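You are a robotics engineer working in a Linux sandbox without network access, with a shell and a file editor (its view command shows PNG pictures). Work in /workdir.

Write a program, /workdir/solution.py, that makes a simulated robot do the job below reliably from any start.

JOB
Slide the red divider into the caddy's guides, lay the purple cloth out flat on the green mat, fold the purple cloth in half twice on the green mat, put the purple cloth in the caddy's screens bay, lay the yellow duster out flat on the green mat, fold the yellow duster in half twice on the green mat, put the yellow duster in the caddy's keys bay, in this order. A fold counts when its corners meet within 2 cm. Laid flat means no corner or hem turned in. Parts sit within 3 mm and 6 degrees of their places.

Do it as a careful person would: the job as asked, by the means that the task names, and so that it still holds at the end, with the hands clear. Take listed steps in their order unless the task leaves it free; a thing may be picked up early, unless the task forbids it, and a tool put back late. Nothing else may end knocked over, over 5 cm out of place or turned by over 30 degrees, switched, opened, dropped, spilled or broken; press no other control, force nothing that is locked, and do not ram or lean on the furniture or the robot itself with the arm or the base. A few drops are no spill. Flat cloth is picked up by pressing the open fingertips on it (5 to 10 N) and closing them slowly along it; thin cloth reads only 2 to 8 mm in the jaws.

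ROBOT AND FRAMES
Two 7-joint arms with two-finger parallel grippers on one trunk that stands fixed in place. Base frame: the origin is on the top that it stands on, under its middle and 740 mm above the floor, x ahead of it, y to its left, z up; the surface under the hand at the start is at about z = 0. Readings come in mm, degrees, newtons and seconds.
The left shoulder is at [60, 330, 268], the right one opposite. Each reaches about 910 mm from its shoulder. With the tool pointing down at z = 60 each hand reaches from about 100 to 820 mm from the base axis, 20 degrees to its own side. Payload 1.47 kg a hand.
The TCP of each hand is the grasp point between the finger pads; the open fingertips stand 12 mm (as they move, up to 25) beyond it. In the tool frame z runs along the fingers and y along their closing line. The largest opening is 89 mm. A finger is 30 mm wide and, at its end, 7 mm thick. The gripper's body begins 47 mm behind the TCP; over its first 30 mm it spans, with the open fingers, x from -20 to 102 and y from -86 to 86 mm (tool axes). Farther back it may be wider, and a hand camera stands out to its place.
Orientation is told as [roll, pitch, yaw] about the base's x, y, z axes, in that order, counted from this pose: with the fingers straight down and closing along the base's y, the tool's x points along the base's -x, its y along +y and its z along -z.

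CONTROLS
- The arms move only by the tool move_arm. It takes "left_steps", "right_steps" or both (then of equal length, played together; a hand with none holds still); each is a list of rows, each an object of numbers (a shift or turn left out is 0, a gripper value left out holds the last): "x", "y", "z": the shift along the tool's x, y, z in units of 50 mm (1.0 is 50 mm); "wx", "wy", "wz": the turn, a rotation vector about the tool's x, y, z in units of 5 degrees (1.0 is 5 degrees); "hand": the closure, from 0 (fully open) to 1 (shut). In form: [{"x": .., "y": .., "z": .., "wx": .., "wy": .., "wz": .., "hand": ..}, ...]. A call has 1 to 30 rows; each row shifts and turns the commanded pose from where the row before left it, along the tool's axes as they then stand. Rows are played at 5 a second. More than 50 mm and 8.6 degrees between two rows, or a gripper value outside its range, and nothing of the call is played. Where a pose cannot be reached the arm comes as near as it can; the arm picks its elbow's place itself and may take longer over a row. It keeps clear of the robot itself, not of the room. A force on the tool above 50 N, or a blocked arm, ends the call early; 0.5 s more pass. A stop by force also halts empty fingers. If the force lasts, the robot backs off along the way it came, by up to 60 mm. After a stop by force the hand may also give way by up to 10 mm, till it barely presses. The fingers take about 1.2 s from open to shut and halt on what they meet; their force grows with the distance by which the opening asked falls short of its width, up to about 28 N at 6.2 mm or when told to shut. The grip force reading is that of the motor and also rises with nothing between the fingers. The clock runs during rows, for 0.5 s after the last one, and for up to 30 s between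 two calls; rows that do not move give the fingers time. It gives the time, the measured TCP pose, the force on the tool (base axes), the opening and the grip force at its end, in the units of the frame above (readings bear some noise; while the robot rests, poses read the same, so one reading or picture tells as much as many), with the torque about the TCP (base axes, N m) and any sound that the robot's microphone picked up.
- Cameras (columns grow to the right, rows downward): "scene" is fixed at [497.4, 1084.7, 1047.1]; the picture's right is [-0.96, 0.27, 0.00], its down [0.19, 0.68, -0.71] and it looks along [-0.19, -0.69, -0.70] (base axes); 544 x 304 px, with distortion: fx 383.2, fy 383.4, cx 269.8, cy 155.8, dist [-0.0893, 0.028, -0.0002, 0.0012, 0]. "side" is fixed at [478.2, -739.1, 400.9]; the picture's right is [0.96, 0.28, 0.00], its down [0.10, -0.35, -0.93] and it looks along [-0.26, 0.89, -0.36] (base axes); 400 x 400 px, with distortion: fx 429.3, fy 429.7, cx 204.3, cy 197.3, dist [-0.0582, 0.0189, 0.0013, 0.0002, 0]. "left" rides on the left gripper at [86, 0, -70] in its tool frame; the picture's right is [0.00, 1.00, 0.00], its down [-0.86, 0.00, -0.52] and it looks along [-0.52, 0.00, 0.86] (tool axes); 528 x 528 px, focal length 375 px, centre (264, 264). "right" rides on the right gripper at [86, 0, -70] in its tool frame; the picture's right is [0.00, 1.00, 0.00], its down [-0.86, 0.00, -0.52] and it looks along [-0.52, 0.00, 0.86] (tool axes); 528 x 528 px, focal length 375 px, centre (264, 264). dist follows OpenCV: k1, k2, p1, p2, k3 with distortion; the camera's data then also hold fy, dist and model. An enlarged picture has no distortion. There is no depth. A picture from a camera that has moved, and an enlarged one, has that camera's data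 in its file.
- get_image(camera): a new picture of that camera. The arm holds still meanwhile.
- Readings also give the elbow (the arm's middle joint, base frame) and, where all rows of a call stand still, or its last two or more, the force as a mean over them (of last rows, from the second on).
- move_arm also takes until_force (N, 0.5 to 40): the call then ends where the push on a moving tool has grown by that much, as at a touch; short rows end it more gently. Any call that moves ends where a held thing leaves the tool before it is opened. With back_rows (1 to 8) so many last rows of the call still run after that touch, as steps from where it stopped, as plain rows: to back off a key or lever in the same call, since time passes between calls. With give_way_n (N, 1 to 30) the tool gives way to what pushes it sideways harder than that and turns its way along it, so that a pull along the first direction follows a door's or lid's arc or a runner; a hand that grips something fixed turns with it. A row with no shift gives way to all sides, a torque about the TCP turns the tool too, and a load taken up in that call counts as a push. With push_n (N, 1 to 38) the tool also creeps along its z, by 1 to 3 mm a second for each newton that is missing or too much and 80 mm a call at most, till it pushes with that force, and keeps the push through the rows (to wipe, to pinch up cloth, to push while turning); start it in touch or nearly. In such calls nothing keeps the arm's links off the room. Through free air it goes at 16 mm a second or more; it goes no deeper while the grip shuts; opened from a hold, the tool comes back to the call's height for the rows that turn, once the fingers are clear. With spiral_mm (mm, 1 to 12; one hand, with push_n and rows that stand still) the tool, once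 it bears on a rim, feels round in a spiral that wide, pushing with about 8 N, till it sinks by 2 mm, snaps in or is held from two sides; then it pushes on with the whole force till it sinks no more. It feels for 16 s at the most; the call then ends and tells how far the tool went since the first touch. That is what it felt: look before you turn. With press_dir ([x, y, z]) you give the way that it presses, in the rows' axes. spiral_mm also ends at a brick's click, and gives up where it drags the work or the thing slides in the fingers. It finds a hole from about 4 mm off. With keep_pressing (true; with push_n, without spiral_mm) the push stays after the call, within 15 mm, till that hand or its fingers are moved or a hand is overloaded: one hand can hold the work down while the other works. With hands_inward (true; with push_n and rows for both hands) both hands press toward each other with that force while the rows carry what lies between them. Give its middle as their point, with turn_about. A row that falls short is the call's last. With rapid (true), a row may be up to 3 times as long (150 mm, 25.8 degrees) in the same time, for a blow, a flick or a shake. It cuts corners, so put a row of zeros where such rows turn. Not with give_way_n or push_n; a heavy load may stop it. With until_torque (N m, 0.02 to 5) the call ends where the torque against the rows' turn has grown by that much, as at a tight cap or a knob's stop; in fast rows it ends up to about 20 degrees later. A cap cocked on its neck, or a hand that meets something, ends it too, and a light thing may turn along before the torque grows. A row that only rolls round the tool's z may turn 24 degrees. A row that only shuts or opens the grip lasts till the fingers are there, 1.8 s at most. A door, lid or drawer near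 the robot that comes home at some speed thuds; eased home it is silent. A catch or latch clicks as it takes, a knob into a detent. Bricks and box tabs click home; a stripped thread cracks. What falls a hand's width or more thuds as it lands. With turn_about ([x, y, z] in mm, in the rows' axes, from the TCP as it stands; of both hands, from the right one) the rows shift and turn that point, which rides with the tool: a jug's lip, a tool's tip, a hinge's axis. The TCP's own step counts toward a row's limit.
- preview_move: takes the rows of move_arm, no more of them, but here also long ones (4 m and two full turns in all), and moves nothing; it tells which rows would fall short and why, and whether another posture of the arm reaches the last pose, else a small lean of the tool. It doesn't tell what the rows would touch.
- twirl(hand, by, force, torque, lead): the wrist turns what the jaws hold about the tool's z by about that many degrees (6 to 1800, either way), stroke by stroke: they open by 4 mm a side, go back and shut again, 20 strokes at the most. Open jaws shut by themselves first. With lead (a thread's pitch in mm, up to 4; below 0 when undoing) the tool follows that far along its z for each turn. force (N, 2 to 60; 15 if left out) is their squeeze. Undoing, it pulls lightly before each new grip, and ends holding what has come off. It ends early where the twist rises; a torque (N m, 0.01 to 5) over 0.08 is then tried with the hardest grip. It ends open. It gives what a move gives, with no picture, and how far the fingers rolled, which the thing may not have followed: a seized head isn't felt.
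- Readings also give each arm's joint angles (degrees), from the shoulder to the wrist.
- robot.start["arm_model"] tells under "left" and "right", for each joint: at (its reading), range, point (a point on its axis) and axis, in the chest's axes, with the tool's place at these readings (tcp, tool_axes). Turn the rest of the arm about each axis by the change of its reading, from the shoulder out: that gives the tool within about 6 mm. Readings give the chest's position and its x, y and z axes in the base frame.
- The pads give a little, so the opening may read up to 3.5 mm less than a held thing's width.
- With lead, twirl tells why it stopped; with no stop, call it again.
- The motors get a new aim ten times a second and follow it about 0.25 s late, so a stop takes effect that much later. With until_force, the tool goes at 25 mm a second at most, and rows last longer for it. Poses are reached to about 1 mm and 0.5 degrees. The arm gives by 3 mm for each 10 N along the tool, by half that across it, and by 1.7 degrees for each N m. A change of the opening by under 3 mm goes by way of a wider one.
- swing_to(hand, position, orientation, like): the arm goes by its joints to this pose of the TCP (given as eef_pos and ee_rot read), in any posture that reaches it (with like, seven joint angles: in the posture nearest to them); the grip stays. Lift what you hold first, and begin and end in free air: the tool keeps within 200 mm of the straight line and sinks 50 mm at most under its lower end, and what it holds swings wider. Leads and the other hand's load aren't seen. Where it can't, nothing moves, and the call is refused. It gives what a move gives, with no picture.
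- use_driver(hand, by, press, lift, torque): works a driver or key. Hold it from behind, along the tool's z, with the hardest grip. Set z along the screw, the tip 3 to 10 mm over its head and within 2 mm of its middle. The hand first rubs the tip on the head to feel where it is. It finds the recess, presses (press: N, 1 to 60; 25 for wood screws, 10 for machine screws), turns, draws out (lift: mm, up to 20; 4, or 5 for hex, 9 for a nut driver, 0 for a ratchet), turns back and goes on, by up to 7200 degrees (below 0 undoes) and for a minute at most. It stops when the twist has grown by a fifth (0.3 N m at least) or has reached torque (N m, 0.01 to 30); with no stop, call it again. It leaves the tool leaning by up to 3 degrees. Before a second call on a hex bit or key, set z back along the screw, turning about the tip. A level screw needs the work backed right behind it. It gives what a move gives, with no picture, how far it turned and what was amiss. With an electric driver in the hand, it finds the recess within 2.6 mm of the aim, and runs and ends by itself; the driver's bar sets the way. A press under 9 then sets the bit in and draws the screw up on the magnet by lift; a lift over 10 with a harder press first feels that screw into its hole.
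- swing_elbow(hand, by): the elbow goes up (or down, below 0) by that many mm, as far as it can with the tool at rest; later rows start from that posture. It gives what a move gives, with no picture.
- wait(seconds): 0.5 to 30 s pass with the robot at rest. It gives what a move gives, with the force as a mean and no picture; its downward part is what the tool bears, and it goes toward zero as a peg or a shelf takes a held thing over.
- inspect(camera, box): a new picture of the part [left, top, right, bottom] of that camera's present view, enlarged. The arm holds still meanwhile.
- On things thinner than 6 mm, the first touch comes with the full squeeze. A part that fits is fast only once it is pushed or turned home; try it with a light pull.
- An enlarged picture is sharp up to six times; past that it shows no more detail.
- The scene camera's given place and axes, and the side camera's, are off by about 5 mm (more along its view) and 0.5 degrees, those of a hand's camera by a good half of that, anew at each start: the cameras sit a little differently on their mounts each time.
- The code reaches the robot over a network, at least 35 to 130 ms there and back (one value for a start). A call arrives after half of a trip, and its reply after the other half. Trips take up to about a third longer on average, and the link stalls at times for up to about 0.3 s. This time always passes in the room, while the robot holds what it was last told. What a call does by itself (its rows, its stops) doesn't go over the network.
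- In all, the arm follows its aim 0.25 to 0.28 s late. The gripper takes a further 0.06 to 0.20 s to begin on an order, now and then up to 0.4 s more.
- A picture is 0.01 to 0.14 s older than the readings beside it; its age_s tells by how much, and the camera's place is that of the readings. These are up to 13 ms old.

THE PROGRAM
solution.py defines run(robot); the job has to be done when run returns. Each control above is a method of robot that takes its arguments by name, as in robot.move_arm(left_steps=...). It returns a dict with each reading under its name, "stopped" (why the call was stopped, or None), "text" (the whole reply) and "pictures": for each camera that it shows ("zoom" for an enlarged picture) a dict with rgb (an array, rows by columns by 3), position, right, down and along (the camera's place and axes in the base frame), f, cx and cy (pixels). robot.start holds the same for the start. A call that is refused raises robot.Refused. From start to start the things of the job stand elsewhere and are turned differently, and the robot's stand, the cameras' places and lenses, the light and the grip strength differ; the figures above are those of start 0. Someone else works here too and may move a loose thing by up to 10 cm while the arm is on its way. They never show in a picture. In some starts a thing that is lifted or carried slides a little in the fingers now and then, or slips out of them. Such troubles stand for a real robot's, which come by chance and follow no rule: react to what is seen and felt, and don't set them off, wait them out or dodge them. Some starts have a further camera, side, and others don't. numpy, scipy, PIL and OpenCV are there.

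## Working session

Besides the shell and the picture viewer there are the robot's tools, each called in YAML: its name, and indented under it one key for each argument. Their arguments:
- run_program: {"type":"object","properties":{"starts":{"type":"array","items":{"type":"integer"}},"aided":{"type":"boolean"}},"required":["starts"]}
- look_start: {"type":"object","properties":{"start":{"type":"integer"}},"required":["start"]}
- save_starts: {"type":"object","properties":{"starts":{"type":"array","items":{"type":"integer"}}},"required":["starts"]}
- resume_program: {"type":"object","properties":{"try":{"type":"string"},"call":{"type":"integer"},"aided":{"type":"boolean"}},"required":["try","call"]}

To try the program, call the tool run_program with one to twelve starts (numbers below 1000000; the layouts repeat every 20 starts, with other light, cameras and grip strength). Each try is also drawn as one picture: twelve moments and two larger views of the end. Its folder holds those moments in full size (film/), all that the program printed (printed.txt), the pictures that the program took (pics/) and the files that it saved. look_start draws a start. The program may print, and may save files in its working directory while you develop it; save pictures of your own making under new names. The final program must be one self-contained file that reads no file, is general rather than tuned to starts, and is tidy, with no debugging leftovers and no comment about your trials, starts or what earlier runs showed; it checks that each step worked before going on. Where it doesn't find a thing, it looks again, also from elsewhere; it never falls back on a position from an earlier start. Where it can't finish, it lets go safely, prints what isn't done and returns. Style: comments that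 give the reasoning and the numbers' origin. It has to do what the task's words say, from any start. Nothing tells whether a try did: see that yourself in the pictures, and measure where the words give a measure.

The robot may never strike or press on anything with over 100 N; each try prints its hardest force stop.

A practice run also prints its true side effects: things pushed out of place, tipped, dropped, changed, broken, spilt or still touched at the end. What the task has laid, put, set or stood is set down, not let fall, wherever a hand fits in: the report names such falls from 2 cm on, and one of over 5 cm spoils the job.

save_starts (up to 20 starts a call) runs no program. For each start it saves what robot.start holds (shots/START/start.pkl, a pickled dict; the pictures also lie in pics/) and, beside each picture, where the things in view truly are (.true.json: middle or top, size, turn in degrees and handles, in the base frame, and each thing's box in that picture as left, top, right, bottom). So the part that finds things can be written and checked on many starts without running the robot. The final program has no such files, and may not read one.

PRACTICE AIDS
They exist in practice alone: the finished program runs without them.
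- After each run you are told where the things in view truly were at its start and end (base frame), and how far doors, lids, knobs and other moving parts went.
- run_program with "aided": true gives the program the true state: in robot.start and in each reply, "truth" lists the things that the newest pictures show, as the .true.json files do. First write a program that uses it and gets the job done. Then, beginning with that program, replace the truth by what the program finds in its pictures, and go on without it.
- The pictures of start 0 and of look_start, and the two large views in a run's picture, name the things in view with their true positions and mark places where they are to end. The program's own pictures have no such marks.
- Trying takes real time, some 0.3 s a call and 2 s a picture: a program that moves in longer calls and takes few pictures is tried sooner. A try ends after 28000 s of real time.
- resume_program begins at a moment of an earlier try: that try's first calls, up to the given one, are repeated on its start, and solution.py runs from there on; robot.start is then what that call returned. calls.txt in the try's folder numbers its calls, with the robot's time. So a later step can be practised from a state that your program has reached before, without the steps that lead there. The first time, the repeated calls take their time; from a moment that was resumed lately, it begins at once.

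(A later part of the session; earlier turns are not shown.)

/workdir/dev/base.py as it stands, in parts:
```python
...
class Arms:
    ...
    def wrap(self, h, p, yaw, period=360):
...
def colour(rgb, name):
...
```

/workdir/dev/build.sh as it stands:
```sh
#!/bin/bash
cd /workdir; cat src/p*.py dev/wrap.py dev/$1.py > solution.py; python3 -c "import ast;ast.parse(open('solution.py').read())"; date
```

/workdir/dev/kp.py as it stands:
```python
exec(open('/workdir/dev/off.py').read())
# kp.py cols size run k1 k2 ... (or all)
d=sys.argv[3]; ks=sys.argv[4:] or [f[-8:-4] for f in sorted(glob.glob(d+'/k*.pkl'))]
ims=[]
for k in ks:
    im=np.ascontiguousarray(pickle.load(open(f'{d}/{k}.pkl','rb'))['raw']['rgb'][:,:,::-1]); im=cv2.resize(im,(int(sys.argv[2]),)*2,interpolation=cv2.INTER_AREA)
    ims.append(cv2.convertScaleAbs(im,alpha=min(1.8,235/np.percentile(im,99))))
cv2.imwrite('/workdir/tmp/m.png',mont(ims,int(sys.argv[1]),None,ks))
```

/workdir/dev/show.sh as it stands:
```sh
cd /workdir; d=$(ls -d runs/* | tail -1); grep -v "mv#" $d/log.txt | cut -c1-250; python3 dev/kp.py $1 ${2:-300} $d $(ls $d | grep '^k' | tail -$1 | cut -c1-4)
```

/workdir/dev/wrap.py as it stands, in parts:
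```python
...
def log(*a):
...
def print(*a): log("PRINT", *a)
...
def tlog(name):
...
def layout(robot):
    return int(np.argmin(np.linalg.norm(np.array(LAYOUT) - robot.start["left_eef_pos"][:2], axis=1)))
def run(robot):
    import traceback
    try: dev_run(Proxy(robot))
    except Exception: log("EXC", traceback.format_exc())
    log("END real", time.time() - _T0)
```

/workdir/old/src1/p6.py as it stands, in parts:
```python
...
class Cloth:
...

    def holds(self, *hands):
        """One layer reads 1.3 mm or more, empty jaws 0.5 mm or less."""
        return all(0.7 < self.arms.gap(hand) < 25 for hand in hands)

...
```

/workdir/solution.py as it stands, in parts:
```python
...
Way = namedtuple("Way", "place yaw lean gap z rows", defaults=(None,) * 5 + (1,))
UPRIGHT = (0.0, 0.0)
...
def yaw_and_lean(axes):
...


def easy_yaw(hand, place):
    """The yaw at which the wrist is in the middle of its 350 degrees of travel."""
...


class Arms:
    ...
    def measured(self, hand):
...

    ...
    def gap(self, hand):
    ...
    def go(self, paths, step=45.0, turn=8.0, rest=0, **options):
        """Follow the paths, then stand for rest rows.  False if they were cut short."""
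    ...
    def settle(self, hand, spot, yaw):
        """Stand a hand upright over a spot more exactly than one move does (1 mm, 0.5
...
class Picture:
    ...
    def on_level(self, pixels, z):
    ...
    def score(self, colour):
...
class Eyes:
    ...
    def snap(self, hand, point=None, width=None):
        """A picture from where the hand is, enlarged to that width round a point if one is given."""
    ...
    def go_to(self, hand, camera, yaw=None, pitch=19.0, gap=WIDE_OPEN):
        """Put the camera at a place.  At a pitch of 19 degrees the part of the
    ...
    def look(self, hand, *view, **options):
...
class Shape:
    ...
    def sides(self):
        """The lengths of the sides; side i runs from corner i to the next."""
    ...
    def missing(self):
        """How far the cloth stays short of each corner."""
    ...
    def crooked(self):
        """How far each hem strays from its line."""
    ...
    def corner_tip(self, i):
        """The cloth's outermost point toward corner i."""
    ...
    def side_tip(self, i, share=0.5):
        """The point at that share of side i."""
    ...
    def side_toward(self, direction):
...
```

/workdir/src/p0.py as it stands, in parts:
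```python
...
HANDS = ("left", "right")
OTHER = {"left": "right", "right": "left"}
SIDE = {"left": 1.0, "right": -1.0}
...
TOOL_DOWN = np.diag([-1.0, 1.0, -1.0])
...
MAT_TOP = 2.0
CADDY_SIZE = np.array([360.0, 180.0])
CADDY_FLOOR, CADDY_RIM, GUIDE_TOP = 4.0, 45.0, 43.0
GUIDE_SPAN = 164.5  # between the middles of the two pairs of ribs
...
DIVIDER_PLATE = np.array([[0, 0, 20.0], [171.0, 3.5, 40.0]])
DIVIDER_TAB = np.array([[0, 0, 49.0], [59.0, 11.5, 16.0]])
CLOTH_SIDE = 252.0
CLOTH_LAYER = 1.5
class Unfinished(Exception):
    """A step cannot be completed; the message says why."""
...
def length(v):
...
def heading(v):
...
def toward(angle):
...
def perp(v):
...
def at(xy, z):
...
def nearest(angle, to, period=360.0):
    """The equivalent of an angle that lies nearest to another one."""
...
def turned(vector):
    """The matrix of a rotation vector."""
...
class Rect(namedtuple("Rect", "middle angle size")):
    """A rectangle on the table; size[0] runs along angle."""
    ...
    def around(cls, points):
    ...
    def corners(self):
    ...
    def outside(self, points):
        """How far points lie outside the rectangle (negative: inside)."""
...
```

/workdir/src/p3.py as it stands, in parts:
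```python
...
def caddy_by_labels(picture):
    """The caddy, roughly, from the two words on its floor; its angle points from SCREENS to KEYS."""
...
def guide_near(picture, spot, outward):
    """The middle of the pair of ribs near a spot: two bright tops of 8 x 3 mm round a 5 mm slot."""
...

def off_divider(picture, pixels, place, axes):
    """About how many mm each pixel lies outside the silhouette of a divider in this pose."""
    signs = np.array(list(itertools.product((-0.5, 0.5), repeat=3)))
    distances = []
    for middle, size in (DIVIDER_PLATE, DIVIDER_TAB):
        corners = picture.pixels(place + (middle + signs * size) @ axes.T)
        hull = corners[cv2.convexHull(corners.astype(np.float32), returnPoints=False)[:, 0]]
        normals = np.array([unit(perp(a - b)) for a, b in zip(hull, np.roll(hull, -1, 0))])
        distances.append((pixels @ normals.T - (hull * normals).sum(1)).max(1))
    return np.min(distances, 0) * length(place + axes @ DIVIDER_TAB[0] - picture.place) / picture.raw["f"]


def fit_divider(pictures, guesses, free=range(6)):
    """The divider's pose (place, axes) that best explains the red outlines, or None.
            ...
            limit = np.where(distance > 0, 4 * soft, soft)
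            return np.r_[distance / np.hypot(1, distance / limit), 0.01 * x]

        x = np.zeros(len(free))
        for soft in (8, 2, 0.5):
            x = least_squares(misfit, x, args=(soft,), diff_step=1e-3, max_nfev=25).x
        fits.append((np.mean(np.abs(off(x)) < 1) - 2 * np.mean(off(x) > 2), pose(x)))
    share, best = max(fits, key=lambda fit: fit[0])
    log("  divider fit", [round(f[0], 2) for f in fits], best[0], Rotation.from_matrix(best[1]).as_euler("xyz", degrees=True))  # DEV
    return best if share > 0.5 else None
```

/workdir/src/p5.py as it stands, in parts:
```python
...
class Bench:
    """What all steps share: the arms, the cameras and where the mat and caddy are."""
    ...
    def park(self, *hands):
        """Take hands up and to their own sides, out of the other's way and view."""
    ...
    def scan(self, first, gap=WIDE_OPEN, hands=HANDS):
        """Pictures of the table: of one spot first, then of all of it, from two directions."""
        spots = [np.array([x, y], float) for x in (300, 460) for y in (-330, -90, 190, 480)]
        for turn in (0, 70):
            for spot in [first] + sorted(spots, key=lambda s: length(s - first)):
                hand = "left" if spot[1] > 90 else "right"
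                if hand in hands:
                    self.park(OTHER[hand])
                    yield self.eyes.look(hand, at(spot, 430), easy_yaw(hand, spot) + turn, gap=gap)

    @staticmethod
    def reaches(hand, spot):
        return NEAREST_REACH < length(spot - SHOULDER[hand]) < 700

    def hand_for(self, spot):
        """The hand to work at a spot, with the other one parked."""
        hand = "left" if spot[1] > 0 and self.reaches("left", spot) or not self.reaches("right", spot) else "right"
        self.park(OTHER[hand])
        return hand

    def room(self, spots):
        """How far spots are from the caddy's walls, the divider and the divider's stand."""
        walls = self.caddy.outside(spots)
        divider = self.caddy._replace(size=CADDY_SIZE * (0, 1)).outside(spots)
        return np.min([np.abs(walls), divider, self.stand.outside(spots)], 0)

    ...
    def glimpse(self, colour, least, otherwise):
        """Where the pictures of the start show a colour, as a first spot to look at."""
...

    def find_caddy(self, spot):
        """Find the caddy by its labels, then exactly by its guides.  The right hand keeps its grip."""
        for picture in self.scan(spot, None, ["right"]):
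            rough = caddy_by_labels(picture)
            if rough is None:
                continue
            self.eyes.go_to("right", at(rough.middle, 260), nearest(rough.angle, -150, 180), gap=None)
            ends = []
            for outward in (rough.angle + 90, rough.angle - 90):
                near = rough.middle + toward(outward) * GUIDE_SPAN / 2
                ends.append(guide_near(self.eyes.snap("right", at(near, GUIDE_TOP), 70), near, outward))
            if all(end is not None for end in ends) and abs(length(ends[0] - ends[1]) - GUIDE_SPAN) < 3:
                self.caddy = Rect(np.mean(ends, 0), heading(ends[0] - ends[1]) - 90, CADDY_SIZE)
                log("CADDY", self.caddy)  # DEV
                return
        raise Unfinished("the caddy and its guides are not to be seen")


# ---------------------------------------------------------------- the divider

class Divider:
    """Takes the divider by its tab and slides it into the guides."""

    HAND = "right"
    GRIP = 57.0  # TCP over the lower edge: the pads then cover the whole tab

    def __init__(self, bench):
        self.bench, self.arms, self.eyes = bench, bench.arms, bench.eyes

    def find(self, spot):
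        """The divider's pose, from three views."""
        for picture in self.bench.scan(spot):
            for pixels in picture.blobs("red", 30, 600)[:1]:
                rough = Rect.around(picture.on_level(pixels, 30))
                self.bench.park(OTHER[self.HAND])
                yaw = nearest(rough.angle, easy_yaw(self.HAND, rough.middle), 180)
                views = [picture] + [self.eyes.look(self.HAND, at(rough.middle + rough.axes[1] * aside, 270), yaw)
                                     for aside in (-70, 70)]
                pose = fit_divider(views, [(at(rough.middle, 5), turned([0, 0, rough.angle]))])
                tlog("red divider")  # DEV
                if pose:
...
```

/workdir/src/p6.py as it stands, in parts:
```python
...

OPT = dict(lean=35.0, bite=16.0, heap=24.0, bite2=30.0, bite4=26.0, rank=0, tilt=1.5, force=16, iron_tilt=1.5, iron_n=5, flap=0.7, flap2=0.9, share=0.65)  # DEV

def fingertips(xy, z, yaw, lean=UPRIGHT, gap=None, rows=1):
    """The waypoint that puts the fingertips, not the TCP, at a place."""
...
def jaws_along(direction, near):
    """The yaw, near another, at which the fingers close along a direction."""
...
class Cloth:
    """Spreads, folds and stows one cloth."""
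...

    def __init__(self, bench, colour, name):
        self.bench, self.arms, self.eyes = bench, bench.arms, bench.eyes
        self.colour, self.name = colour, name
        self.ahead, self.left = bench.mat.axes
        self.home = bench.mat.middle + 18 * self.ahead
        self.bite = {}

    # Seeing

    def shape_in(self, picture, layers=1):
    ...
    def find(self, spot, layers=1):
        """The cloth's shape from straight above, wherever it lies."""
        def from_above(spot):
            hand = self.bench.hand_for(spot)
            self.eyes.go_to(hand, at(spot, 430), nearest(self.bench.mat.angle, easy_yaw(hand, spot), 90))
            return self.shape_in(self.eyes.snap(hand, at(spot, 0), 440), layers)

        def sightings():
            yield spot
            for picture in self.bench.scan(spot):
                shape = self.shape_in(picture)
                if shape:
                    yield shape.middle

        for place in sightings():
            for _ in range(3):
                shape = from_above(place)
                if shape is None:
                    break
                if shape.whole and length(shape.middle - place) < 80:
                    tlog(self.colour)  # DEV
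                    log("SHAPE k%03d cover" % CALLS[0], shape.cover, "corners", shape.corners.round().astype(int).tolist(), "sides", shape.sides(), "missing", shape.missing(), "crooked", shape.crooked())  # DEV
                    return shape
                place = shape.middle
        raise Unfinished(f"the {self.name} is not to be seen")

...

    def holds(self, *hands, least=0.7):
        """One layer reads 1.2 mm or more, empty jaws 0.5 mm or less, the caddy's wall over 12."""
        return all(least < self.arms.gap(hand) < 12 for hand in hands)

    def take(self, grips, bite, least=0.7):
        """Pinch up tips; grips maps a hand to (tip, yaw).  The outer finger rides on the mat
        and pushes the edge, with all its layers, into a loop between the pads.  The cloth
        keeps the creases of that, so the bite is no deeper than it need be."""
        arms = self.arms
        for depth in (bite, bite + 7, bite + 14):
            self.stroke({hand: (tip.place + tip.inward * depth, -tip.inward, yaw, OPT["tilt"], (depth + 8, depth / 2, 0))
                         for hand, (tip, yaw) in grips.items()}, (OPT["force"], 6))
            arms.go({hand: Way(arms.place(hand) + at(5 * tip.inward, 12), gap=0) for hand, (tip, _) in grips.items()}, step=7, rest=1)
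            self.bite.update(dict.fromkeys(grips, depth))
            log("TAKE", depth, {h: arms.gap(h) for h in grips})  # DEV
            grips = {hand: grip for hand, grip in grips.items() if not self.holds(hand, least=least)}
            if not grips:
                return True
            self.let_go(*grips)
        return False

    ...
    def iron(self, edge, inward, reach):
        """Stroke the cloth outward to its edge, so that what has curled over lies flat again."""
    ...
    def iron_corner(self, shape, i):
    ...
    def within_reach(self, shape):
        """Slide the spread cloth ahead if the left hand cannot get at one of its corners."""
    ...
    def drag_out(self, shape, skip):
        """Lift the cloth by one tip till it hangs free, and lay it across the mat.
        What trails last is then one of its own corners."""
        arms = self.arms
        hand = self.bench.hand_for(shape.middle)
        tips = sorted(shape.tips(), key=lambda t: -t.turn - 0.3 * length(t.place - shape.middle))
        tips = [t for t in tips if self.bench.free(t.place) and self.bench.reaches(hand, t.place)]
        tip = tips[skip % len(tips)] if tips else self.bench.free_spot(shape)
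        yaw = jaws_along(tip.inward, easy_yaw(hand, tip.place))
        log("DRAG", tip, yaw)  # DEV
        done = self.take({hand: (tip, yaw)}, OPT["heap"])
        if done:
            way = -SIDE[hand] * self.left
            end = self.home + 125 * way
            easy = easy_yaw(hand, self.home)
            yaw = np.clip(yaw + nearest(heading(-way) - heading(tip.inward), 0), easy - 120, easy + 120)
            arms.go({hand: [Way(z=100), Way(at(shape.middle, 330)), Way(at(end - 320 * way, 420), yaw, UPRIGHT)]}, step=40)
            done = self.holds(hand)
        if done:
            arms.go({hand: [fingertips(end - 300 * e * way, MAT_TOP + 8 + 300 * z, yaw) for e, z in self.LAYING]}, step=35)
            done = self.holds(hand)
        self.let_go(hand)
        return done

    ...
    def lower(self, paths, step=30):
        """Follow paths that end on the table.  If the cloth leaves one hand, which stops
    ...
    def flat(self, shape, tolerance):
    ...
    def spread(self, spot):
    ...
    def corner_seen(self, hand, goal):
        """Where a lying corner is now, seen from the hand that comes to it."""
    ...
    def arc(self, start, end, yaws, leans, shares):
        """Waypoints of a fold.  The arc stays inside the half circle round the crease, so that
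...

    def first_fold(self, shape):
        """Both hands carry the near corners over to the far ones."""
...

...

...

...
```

resume_program:
  try: "019_start18"
  call: 191
  aided: true

```text
start 18: the program ran to its end; ended at 418 s after 28 calls; force stops 0; side effects: none; picture: runs/027_start18/film.png
truly, at the start (base frame, mm): red divider middle [259.0, -27.0, 34.0], turned 0.0 degrees; purple cloth middle [249.0, 497.0, 20.0], its own corners [[263.0, 506.0, 1.0], [242.0, 410.0, 1.0], [243.0, 420.0, 2.0], [193.0, 580.0, 1.0]], 21% lying open; green mat top [320.0, 190.0, 2.0], turned 90.0 degrees; caddy's screens bay top [240.0, -165.0, 4.0], turned -90.0 degrees; yellow duster middle [456.0, 494.0, 20.0], its own corners [[497.0, 484.0, 1.0], [463.0, 382.0, 1.0], [393.0, 466.0, 38.0], [493.0, 584.0, 1.0]], 28% lying open; caddy's keys bay top [420.0, -165.0, 4.0], turned -90.0 degrees; divider stand middle [259.0, -27.0, 11.0], turned 0.0 degrees; cleaning caddy middle [330.0, -165.0, 23.0], turned -90.0 degrees
truly, at the end (base frame, mm): red divider middle [331.0, -165.0, 33.0], turned 90.0 degrees; purple cloth middle [249.0, 497.0, 20.0], its own corners [[263.0, 506.0, 1.0], [242.0, 410.0, 1.0], [243.0, 420.0, 2.0], [193.0, 580.0, 1.0]], 21% lying open; green mat top [320.0, 190.0, 2.0], turned 90.0 degrees; caddy's screens bay top [240.0, -165.0, 4.0], turned -90.0 degrees; yellow duster middle [400.0, 256.0, 6.0], its own corners [[457.0, 322.0, 12.0], [458.0, 318.0, 10.0], [462.0, 308.0, 17.0], [458.0, 317.0, 13.0]], 27% lying open; caddy's keys bay top [420.0, -165.0, 4.0], turned -90.0 degrees; cleaning caddy middle [330.0, -165.0, 23.0], turned -90.0 degrees; divider stand middle [259.0, -27.0, 11.0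], turned 0.0 degrees; lead plug middle [260.0, -408.0, 7.0], turned 0.0 degrees; lead plug middle [296.0, -428.0, 7.0], turned 0.0 degrees; lead plug middle [188.0, -398.0, 7.0], turned 0.0 degrees; lead plug middle [224.0, -448.0, 7.0], turned 0.0 degrees
```

```bash
/workdir/dev/show.sh 5
```

```text
   TRUTH k004 [[457, 320, 11], [458, 318, 10], [462, 66, 3], [464, 68, 10]] open 0.50 top 16.0
SHAPE k004 cover 0.51 corners [[331, 317], [338, 61], [464, 67], [458, 322]] sides [256.  126.4 254.6 126.8] missing [1.8 2.5 0.9 0.3] crooked [0.9 2.1 1.5 1.8]
TAKE 34 {'left': 4.5}
   TRUTH k011 [[457, 320, 10], [458, 318, 10], [458, 151, 53], [460, 145, 56]] open 0.39 top 75.0
   TRUTH k013 [[457, 321, 15], [456, 316, 13], [456, 287, 10], [458, 286, 16]] open 0.26 top 46.0
   TRUTH k016 [[456, 322, 12], [458, 318, 10], [457, 297, 18], [456, 306, 20]] open 0.26 top 28.0
SHAPE k016 cover 0.26 corners [[460, 322], [332, 316], [335, 190], [465, 194]] sides [128.3 125.6 130.3 128.4] missing [2.7 1.5 2.1 2.3] crooked [1.4 0.7 0.5 1.1]
IRON [432.  320.9] 55
   TRUTH k022 [[457, 322, 11], [458, 318, 10], [459, 307, 15], [458, 317, 12]] open 0.26 top 26.0
SHAPE k022 cover 0.26 corners [[462, 322], [332, 316], [335, 191], [465, 194]] sides [129.5 125.5 130.4 128.1] missing [3.9 1.5 1.9 2.2] crooked [1.7 0.8 0.6 0.7]
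IRON [461.6 322.2] 40.0
   TRUTH k028 [[457, 322, 12], [458, 318, 10], [462, 308, 17], [458, 317, 13]] open 0.27 top 26.0
SHAPE k028 cover 0.26 corners [[462, 322], [332, 316], [334, 191], [464, 194]] sides [130.  125.5 130.  127.8] missing [4.5 1.4 2.  1.8] crooked [1.8 0.6 0.7 1.5]
END real 74.6
```

View /workdir/tmp/m.png

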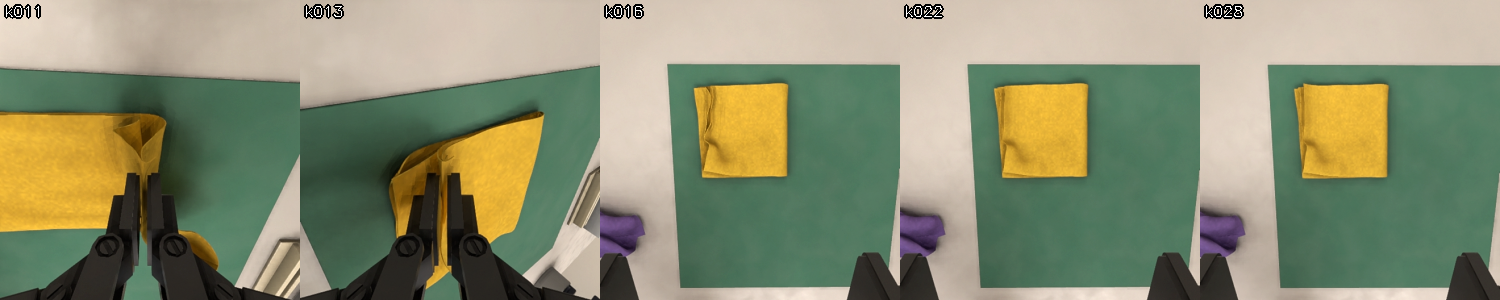

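```bash
cd /workdir && mkdir -p old/src2 && cp src/* old/src2/ && python3 - <<'P'
s=open('src/p5.py').read()
a=s.index("    def find_caddy(")
s=s[:a]+'''    def find_caddy(self, spot):
        """Find the empty caddy by its labels, then exactly by its guides.  The right hand keeps its grip."""
        for picture in self.scan(spot, None, ["right"]):
            rough = caddy_by_labels(picture)
            if rough is None:
                continue
            self.eyes.go_to("right", at(rough.middle, 260), nearest(rough.angle, -150, 180), gap=None)
            ends = []
            for outward in (rough.angle + 90, rough.angle - 90):
                near = rough.middle + toward(outward) * GUIDE_SPAN / 2
                ends.append(guide_near(self.eyes.snap("right", at(near, GUIDE_TOP), 70), near, outward))
            if all(end is not None for end in ends) and abs(length(ends[0] - ends[1]) - GUIDE_SPAN) < 3:
                self.caddy = Rect(np.mean(ends, 0), heading(ends[0] - ends[1]) - 90, CADDY_SIZE)
                log("CADDY", self.caddy)  # DEV
                return True
        return False

    def track_caddy(self):
        """Find the caddy again by the divider in it, since a cloth may cover a label."""
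        for picture in itertools.chain([self.eyes.snap("right")], self.scan(self.caddy.middle, None, ["right"])):
            for pixels in picture.blobs("red", 30, 600)[:1]:
                rough = Rect.around(picture.on_level(pixels, 30))
                pose = fit_divider([picture], [standing(self.caddy.middle, self.caddy.angle + 90),
                                               standing(rough.middle, rough.angle)], (0, 1, 5))
                if pose:
                    self.caddy = Rect(pose[0][:2], nearest(heading(pose[1][:, 1]), self.caddy.angle, 180), CADDY_SIZE)
                    return True
        return False


# ---------------------------------------------------------------- the divider

class Divider:
    """Takes the divider by its tab and slides it into the guides."""

    HAND = "right"
    GRIP = 52.0  # TCP over the lower edge: the pads still cover the tab if it slides a little
    CARRY = CADDY_RIM + GRIP + 22  # clear of the rim even then

    def __init__(self, bench):
        self.bench, self.arms, self.eyes = bench, bench.arms, bench.eyes

    def find(self, spot):
        """The divider's pose from three views, and the first of them, which is from high above."""
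        for place in self.bench.sightings("red", 600, spot):
            self.bench.park(OTHER[self.HAND])
            views = [self.eyes.look(self.HAND, at(place, 400))]
            for pixels in views[0].blobs("red", 30, 600)[:1]:
                rough = Rect.around(views[0].on_level(pixels, 30))
                yaw = nearest(rough.angle, easy_yaw(self.HAND, rough.middle), 180)
                views += [self.eyes.look(self.HAND, at(rough.middle + rough.axes[1] * aside, 270), yaw)
                          for aside in (-70, 70)]
                guess = [standing(rough.middle, rough.angle)]
                pose = fit_divider(views, guess, (0, 1, 2, 4, 5)) or fit_divider(views, guess)
                tlog("red divider")  # DEV
                if pose:
                    return *pose, views[0]
        raise Unfinished("the red divider is not to be seen")

    @staticmethod
    def seated(place, axes, caddy):
        """Beside the ribs it would be 7 mm off the middle, on top of them 40 mm too high."""
        return (length(place[:2] - caddy.middle) < 3.5 and abs(place[2] - CADDY_FLOOR) < 5
                and abs(axes[:2, 0] @ caddy.axes[1]) > np.cos(np.radians(2.2)))

    def held(self):
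        return 8 < self.arms.gap(self.HAND) < 15

    def let_go(self):
        self.arms.go({self.HAND: [Way(gap=40), Way(z=150)]})

    def pick(self, place, axes):
        hand, arms = self.HAND, self.arms
        yaw, lean = yaw_and_lean(axes @ TOOL_DOWN)
        yaw = nearest(yaw, easy_yaw(hand, place), 180)
        grip = place + axes[:, 2] * self.GRIP
        arms.go({hand: Way(grip + 60 * axes[:, 2], yaw, lean if length(lean) > 3 else UPRIGHT, 40)}, rest=2)
        # It may have been moved while the hand was on its way.
        picture = self.eyes.snap(hand)
        blobs = picture.blobs("red", 30, 300)
        if not blobs or np.percentile(np.abs(off_divider(picture, blobs[0], place, axes)), 95) > 3:
            return False
        if arms.go({hand: Way(grip)}, step=10, until_force=6):
            arms.go({hand: Way(gap=0)}, rest=1)
            if self.held():
                arms.go({hand: [Way(z=max(self.CARRY, grip[2] + 20)), Way(lean=UPRIGHT)]}, step=12)
        if not self.held():
            self.let_go()
        return self.held()

    def sight(self):
        """Carry it to the caddy.  Returns the hand's spot and yaw that put it over the slots, or None.
        The camera is straight over one end of the plate; with the plate a little to one side,
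        the same picture shows that end and its guide, so the camera's own errors cancel."""
        hand, arms, bench = self.HAND, self.arms, self.bench
        for _ in range(3):
            caddy = bench.caddy
            yaw = nearest(caddy.angle + 90, easy_yaw(hand, caddy.middle), 180)
            outward = -toward(yaw)
            arms.go({hand: Way(at(caddy.middle + 13 * perp(outward), self.CARRY), yaw, UPRIGHT)}, step=20, rest=2)
            if not self.held():
                break
            near = caddy.middle + outward * GUIDE_SPAN / 2
            picture = self.eyes.snap(hand, at(near + 7 * perp(outward), GUIDE_TOP), 80)
            tlog("red divider")  # DEV
            guide = guide_near(picture, near, heading(outward))
            top = self.CARRY - self.GRIP + DIVIDER_PLATE[1, 2]
            blobs = picture.blobs("red", top, 30)
            labels = caddy_by_labels(self.eyes.snap(hand)) or caddy
            if blobs and guide is not None and length(guide - near) < 5 and abs(nearest(labels.angle - caddy.angle, 0)) < 1.5:
                edge = picture.on_level(blobs[0], top) @ np.array([outward, perp(outward)]).T
                edge = edge[edge[:, 0] > edge[:, 0].max() - 6]
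                end = outward * edge[:, 0].max() + perp(outward) * (edge[:, 1].min() + edge[:, 1].max()) / 2
                now = arms.measured(hand)
                reach = turned([0, 0, yaw - now[3]])[:2, :2] @ (end - now[:2])
                # A lean of the hand swings the camera's foot, but hardly the plate, which is level with the TCP.
                log("SIGHT", guide + outward * (DIVIDER_PLATE[1, 0] - GUIDE_SPAN) / 2 - reach, reach)  # DEV
                return guide + outward * (DIVIDER_PLATE[1, 0] - GUIDE_SPAN) / 2 - reach, yaw
            if not bench.find_caddy(caddy.middle):
                break
        return None

    def insert(self):
        """Lower it into the guides.  They leave 1 mm of play, so if it meets a rib or the rim it is
        tried again, swung a little about the end that was sighted or shifted along its length."""
        hand, arms = self.HAND, self.arms
        home = Way(z=CADDY_FLOOR + self.GRIP - 5)
        for stray in (1.0, 1.0, 1.8):
            aim = self.sight()
            if aim is None:
                break
            spot, yaw = aim
            for swing, along in stray * np.array([(0, 0), (0, 0), (0.5, 0), (-0.5, 0), (0, 1.2), (0, -1.2)]):
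                arms.settle(hand, spot + toward(yaw + swing) * (GUIDE_SPAN / 2 + along) - toward(yaw) * GUIDE_SPAN / 2, yaw + swing)
                arms.go({hand: home}, step=4, until_force=3)
                height = arms.place(hand)[2]
                log("PROBE", swing, along, height - self.GRIP)  # DEV
                if height - self.GRIP < GUIDE_TOP - 12:
                    # Both ends are in; the guides lead it the rest of the way.
                    arms.go({hand: home}, step=2, until_force=6)
                    return True
                arms.go({hand: Way(z=height + 5)})
            arms.go({hand: Way(z=self.CARRY)})
        return False

    def fit(self):
        bench, arms = self.bench, self.arms
        spot = bench.glimpse("red", 600, bench.mat.middle - (0, 250))
        if not bench.find_caddy(spot - (0, 100)):
            raise Unfinished("the caddy and its guides are not to be seen")
        for _ in range(6):
            place, axes, view = self.find(spot)
            caddy = caddy_by_labels(view) or bench.caddy
            if self.seated(place, axes, caddy):
                bench.caddy = caddy
                return
            spot = place[:2]
            if not self.pick(place, axes):
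                continue
            bench.stand = bench.stand or Rect(spot, heading(axes[:, 0]), STAND_SIZE)
            taken = Way(arms.place(self.HAND), arms.yaw(self.HAND), UPRIGHT)
            if not self.insert() and self.held():
                # Put it back, to take it anew.
                arms.go({self.HAND: taken}, step=20)
                arms.settle(self.HAND, spot, taken.yaw)
                arms.go({self.HAND: Way(z=self.GRIP)}, step=4, until_force=4)
            self.let_go()
            spot = arms.place(self.HAND)[:2]
        raise Unfinished("the divider does not sit in the guides")

'''
s=s.replace('''    @staticmethod
    def reaches(''','''    def sightings(self, colour, least, spot):
        """Places to look for a thing: where it is expected, then wherever a scan shows its colour."""
        yield spot
        for picture in self.scan(spot):
            for pixels in picture.blobs(colour, 15, least)[:1]:
                yield picture.on_level(pixels, 15).mean(0)

    @staticmethod
    def reaches(''')
s=s.replace("                # A lean of the hand swings the camera's foot, but hardly the plate, which is level with the TCP.\n","")
open('src/p5.py','w').write(s)

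s=open('src/p3.py').read()
s=s.replace('''def off_divider(''','''def standing(spot, angle):
    """The pose (place, axes) of a divider that stands at a spot."""
    return at(spot, CADDY_FLOOR), turned([0, 0, angle])


def off_divider(''')
s=s.replace("share > 0.5","share > 0.35")
s=s.replace("[round(f[0], 2) for f in fits]","[round(float(f[0]), 2) for f in fits]")
open('src/p3.py','w').write(s)

s=open('src/p0.py').read()
s=s.replace('''CLOTH_SIDE = 252.0''','''STAND_SIZE = np.array([120.0, 44.0])
CLOTH_SIDE = 252.0''')
open('src/p0.py','w').write(s)

s=open('src/p6.py').read()
s=s.replace('''        def sightings():
            yield spot
            for picture in self.bench.scan(spot):
                shape = self.shape_in(picture)
                if shape:
                    yield shape.middle

        for place in sightings():''','''        for place in self.bench.sightings(self.colour, 4000, spot):''')
a=s.index("OPT = dict("); b=s.index("\n",a)
s=s[:a]+'OPT = dict(lean=35.0, bite=16.0, heap=24.0, bite2=34.0, bite4=28.0, rank=0, tilt=2.0, force=20, iron_tilt=1.5, iron_n=5, flap=0.7, flap2=0.75, share=0.78)  # DEV'+s[b:]
a=s.index("    def first_fold(")
s=s[:a]+'''    def neat(self, shape, size):
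        """Whether the outline is a clean rectangle of that size.  A corner that misses its fellow by
        2 cm makes it 2 cm longer along the crease or 1 cm wider across it, or leaves a hem crooked."""
        excess = np.sort(shape.sides()) - np.repeat(size, 2)
        log("NEAT", excess, shape.missing().max(), shape.crooked().max())  # DEV
        return (-12 < excess.min() and np.all(excess < np.repeat(size, 2) * 0.025 + 5.5)
                and shape.missing().max() < 12 and shape.crooked().max() < 7)

    def first_fold(self, shape):
        """Both hands carry the near corners over to the far ones.  Returns the strip, or None."""
        arms = self.arms
        near = shape.side_toward(-self.ahead)
        back = -self.ahead * max(0, (shape.middle - self.bench.mat.middle) @ self.ahead - 12)
        grips, goals, yaws = {}, {}, {}
        for hand, start, goal in (("left", near, near - 1), ("right", near + 1, near + 2)):
            tip, goal = shape.corner_tip(start), shape.corner_tip(goal)
            # With the cameras on the outer sides, the carried half does not hide the far corners.
            easy = easy_yaw(hand, goal.place)
            middle = nearest(heading(-SIDE[hand] * self.left), easy)
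            yaws[hand] = jaws_along(tip.inward, middle), np.clip(jaws_along(goal.inward, middle), easy - 160, easy + 160)
            grips[hand], goals[hand] = (tip, yaws[hand][0]), goal._replace(place=goal.place + back)
        if not self.take(grips, OPT["bite"]):
            self.let_go(*HANDS)
            return None
        starts = {hand: arms.place(hand)[:2] + back for hand in HANDS}

        def arcs(*shares):
            # Leaning ahead keeps the wrists off the arms' feet; leaning outward lays the corners flat.
            return {hand: self.arc(starts[hand], goal.place + goal.inward * OPT["flap"] * self.bite[hand], yaws[hand],
                                   (10 * self.ahead, -goal.inward * OPT["lean"]), shares) for hand, goal in goals.items()}

        arms.go(arcs(0), step=10)  # back to the middle of the mat
        arms.go(arcs(0.25, 0.5, 0.75), step=22, rest=1)
        goals = {hand: self.corner_seen(hand, goal) for hand, goal in goals.items()}
        self.lower(arcs(1), 15)
        self.let_go(*HANDS)
        strip = self.find(shape.middle + back + CLOTH_SIDE / 4 * self.ahead, 2)
        if strip.cover > 0.6:
            return None
        far = strip.side_toward(self.ahead)
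        for corner in (far, far + 1):
            self.iron_corner(strip, corner)
        strip = self.find(strip.middle, 2)
        log("FOLD1")  # DEV
        return strip if self.neat(strip, (CLOTH_SIDE / 2, CLOTH_SIDE)) else None

    def lies_at(self, hand, spot):
        """Whether that hand's camera sees cloth on the mat at a spot."""
        picture = self.eyes.snap(hand)
        tlog(self.colour)  # DEV
        pixel = picture.pixels(at(spot, MAT_TOP)).astype(np.float32)
        return cv2.getRectSubPix(picture.score(self.colour), (5, 5), tuple(pixel)).mean() > 0

    def second_fold(self, strip):
        """The left hand carries the strip's right end over to its left end.  Two hands have no room
        there; it holds near the loose corners, since the creased side is stiff enough to follow.
        Returns the packet, or None."""
        arms, hand = self.arms, "left"
        for bite in (OPT["bite2"], OPT["bite2"] + 4, OPT["bite2"] + 8):
            self.bench.park("right")
            end = strip.side_toward(-self.left)
            tip, goal = strip.side_tip(end, OPT["share"]), strip.side_tip(end + 2, 1 - OPT["share"])
            yaw = jaws_along(tip.inward, easy_yaw(hand, strip.middle))
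            if not self.take({hand: (tip, yaw)}, bite):
                return None
            start = arms.place(hand)[:2]
            course = (start, goal.place + goal.inward * OPT["flap2"] * self.bite[hand],
                      (yaw, jaws_along(goal.inward, yaw)), (np.zeros(2), -goal.inward * OPT["lean"]))
            arms.go({hand: self.arc(*course, (0.2,))}, step=18, rest=1)
            # The opening does not tell one layer from two, but a layer left behind can be seen.
            if self.holds(hand) and not self.lies_at(hand, strip.side_tip(end, 0.92).place + 10 * tip.inward):
                break
            log("LEFT BEHIND")  # DEV
            self.lower({hand: [fingertips(tip.place + 0.8 * bite * tip.inward, MAT_TOP + 10, yaw, -tip.inward * OPT["lean"])]}, 15)
            self.let_go(hand)
            self.iron(tip.place, tip.inward, bite + 21)
            strip = self.find(strip.middle, 2)
            if not self.neat(strip, (CLOTH_SIDE / 2, CLOTH_SIDE)):
                return None
        else:
            return None
        self.lower({hand: self.arc(*course, (0.25, 0.5, 0.75, 1))}, 18)
        self.let_go(hand)
        packet = self.find(strip.middle + CLOTH_SIDE / 4 * self.left, 4)
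        if packet.cover > 0.33:
            return None
        hem = packet.side_tip(packet.side_toward(self.left), 1 - OPT["share"])
        self.iron(hem.place, hem.inward, self.bite[hand] + 21)
        packet = self.find(packet.middle, 4)
        log("FOLD2")  # DEV
        return packet if self.neat(packet, (CLOTH_SIDE / 2, CLOTH_SIDE / 2)) else None

    # Stowing

    def stow(self, packet, end):
        """Take the packet by its thick fold, where no layer can fall open, and draw it over the rim
        into the bay at that end of the caddy, which makes all its layers trail the same way."""
        arms, bench, hand = self.arms, self.bench, "right"
        bench.park("left")
        tip = packet.side_tip(packet.side_toward(-self.left))
        # From the outer end of the caddy the camera has the divider in view.
        yaw = nearest(jaws_along(tip.inward, heading(-end * bench.caddy.axes[0])), easy_yaw(hand, packet.middle))
        if not self.take({hand: (tip, yaw)}, OPT["bite4"]):
            return False
        start = arms.place(hand)[:2]
        arms.go({hand: [fingertips(start + tip.inward * s, z, yaw) for s, z in ((10, 50), (45, 95), (80, 170))]}, step=20)
        for _ in range(3):
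            bay = bench.bay(end)
            way = toward(nearest(bay.angle + 90, heading(-tip.inward), 180))
            yaw = jaws_along(way, yaw)
            arms.go({hand: fingertips(bay.middle - way * 115, 170, yaw)}, step=30, rest=2)
            if not bench.track_caddy():
                self.lower({hand: [fingertips(self.home + way * s, z, yaw) for s, z in self.STOWING]}, 12)
                self.let_go(hand)
                raise Unfinished("the caddy is not to be seen")
            if length(bench.bay(end).corners - bay.corners) < 16:
                break
        bay = bench.bay(end)
        if self.holds(hand):
            self.lower({hand: [fingertips(bay.middle + way * s, z, yaw) for s, z in self.STOWING]}, 12)
        self.let_go(hand)
        packet = self.find(bay.middle, 4)
        log("STOWED", bay.outside(packet.outline).max())  # DEV
        return bay.outside(packet.outline).max() < 0 and packet.sides().max() < CLOTH_SIDE / 2 + 16 and packet.cover > 0.21

    def put_away(self, end):
        """Spread, fold and stow the cloth; whatever goes wrong, it is spread anew."""
        spot = self.bench.glimpse(self.colour, 4000, self.home)
        for _ in range(5):
            strip = self.first_fold(self.within_reach(self.spread(spot)))
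            packet = strip and self.second_fold(strip)
            if packet and self.stow(packet, end):
                return
            spot = self.last_seen
            log("AGAIN")  # DEV
        raise Unfinished(f"the {self.name} does not stay folded")

'''
s=s.replace('''                    return shape
                place = shape.middle''','''                    self.last_seen = shape.middle
                    return shape
                place = shape.middle''')
s=s.replace('''        self.bite = {}
''','''        self.bite = {}
        self.last_seen = None
''')
s=s.replace('''
    def __init__(self, bench, colour, name):''','''    # Drawing the packet over the rim: (distance past the bay's middle, height) of the fingertips.
    STOWING = ((-112, 130), (-60, 95), (-20, 60), (20, 42), (46, 14))

    def __init__(self, bench, colour, name):''')
s=s.replace("def holds(self, *hands, least=0.7):","def holds(self, *hands):").replace("all(least < self","all(0.7 < self").replace("grips, bite, least=0.7)","grips, bite)").replace("self.holds(hand, least=least)","self.holds(hand)")
open('src/p6.py','w').write(s)

s=open('src/p5.py').read()
s=s.replace('''    def room(self, spots):''','''    def bay(self, end):
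        """The half of the caddy at one end: -1 for SCREENS, 1 for KEYS."""
        return Rect(self.caddy.middle + end * CADDY_SIZE[0] / 4 * self.caddy.axes[0], self.caddy.angle, CADDY_SIZE / (2, 1))

    def room(self, spots):''')
open('src/p5.py','w').write(s)
P
cat > src/p7.py <<'P'

# -------------------------------------------------------------------- the job

def run(robot):
    bench = Bench(robot)
    steps = [("find the green mat", bench.find_mat),
             ("slide the red divider into the guides", lambda: Divider(bench).fit()),
             ("spread, fold and stow the purple cloth", lambda: Cloth(bench, "purple", "purple cloth").put_away(-1)),
             ("spread, fold and stow the yellow duster", lambda: Cloth(bench, "yellow", "yellow duster").put_away(1))]
    try:
        while steps:
            steps[0][1]()
            log("DONE", steps[0][0])  # DEV
            del steps[0]
    except (Unfinished, robot.Refused) as reason:
        print(f"Not done: {'; '.join(name for name, _ in steps)} ({reason})")
    bench.park(*HANDS)
P
python3 - <<'P'
s=open('/workdir/dev/wrap.py').read()
s=s.replace("def run(robot):\n    import traceback","job = run\ndef run(robot):\n    import traceback")
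open('/workdir/dev/wrap.py','w').write(s)
P
cat > dev/d5.py <<'P'
def dev_run(robot):
    log("LAYOUT", layout(robot))
    job(robot)
P
dev/build.sh d5; python3 -m pyflakes solution.py 2>&1 | head; python3 -V
```

```text
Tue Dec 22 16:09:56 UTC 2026
python3.13: No module named pyflakes
Python 3.13.15
```

```bash
cd /workdir && python3 - <<'P'
s=open('src/p5.py').read()
s=s.replace('''            bench.stand = bench.stand or Rect(spot, heading(axes[:, 0]), STAND_SIZE)
''','')
s=s.replace('''            caddy = caddy_by_labels(view) or bench.caddy
''','''            bench.stand = bench.stand or Rect(place[:2], heading(axes[:, 0]), STAND_SIZE)
            caddy = caddy_by_labels(view) or bench.caddy
''')
open('src/p5.py','w').write(s)
P
dev/build.sh d5
cat > dev/sum.py <<'P'
import sys,glob,re,numpy as np,itertools
def spread(c):
    c=np.array(c,float); return max(np.linalg.norm(a-b) for a,b in itertools.combinations(c,2))
def pairs(c):
    c=np.array(c,float); d=lambda i,j:np.linalg.norm(c[i]-c[j])
    return min(max(d(0,1),d(2,3)),max(d(0,3),d(1,2)))
for d in sorted(glob.glob('/workdir/runs/%s_*'%sys.argv[1]),key=lambda d:int(d.split('start')[1])):
    out=[];c=None
    for l in open(d+'/log.txt'):
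        l=l.strip()
        m=re.match(r"TRUTH k\d+ (\[\[.*\]\])",l)
        if m: c=eval(m.group(1))
        elif l.startswith('PROBE'): out.append('p')
        elif l.startswith('CADDY'): out.append('C')
        elif l.startswith('SIGHT'): out.append('s')
        elif l.startswith('divider fit'): out.append('f'+l.split()[2].strip('[],')) if float(l.split()[2].strip('[],'))<0.45 else 0
        elif l.startswith('DRAG'): out.append('D')
        elif l.startswith('SPAN'): out.append('S%d'%float(l.split()[1]))
        elif l.startswith('IRON'): out.append('i')
        elif l.startswith('SHIFT'): out.append('sh')
        elif l.startswith('TAKE'):
            g=eval(l[l.index('{'):])
            if min(g.values())<=0.7: out.append('x')
        elif l.startswith('FLAT'): out.append('FLAT')
        elif l.startswith('FOLD1'): out.append('F1:%d'%(pairs(c) if c else -1))
        elif l.startswith('FOLD2'): out.append('F2:%d'%(spread(c) if c else -1))
        elif l.startswith('STOWED'): out.append('ST:%d'%(spread(c) if c else -1))
        elif l.startswith('LEFT'): out.append('LEFT')
        elif l.startswith('AGAIN'): out.append('AGAIN')
        elif l.startswith('NOTE'): out.append(l[5:])
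        elif l.startswith('DONE') and 'mat' not in l: out.append('|')
        elif l.startswith('PRINT'): out.append(l[l.index('('):])
        elif l.startswith('EXC'): out.append('EXC')
        elif 'Error' in l: out.append(l[:100])
        elif l.startswith('END'): out.append('T%d'%float(l.split()[2]))
        elif 'STOP' in l and 'by as much' not in l: out.append('!'+l.split()[0][2:])
    print(d.split('start')[1],' '.join(out))
P
```

```text
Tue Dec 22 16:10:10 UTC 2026
```

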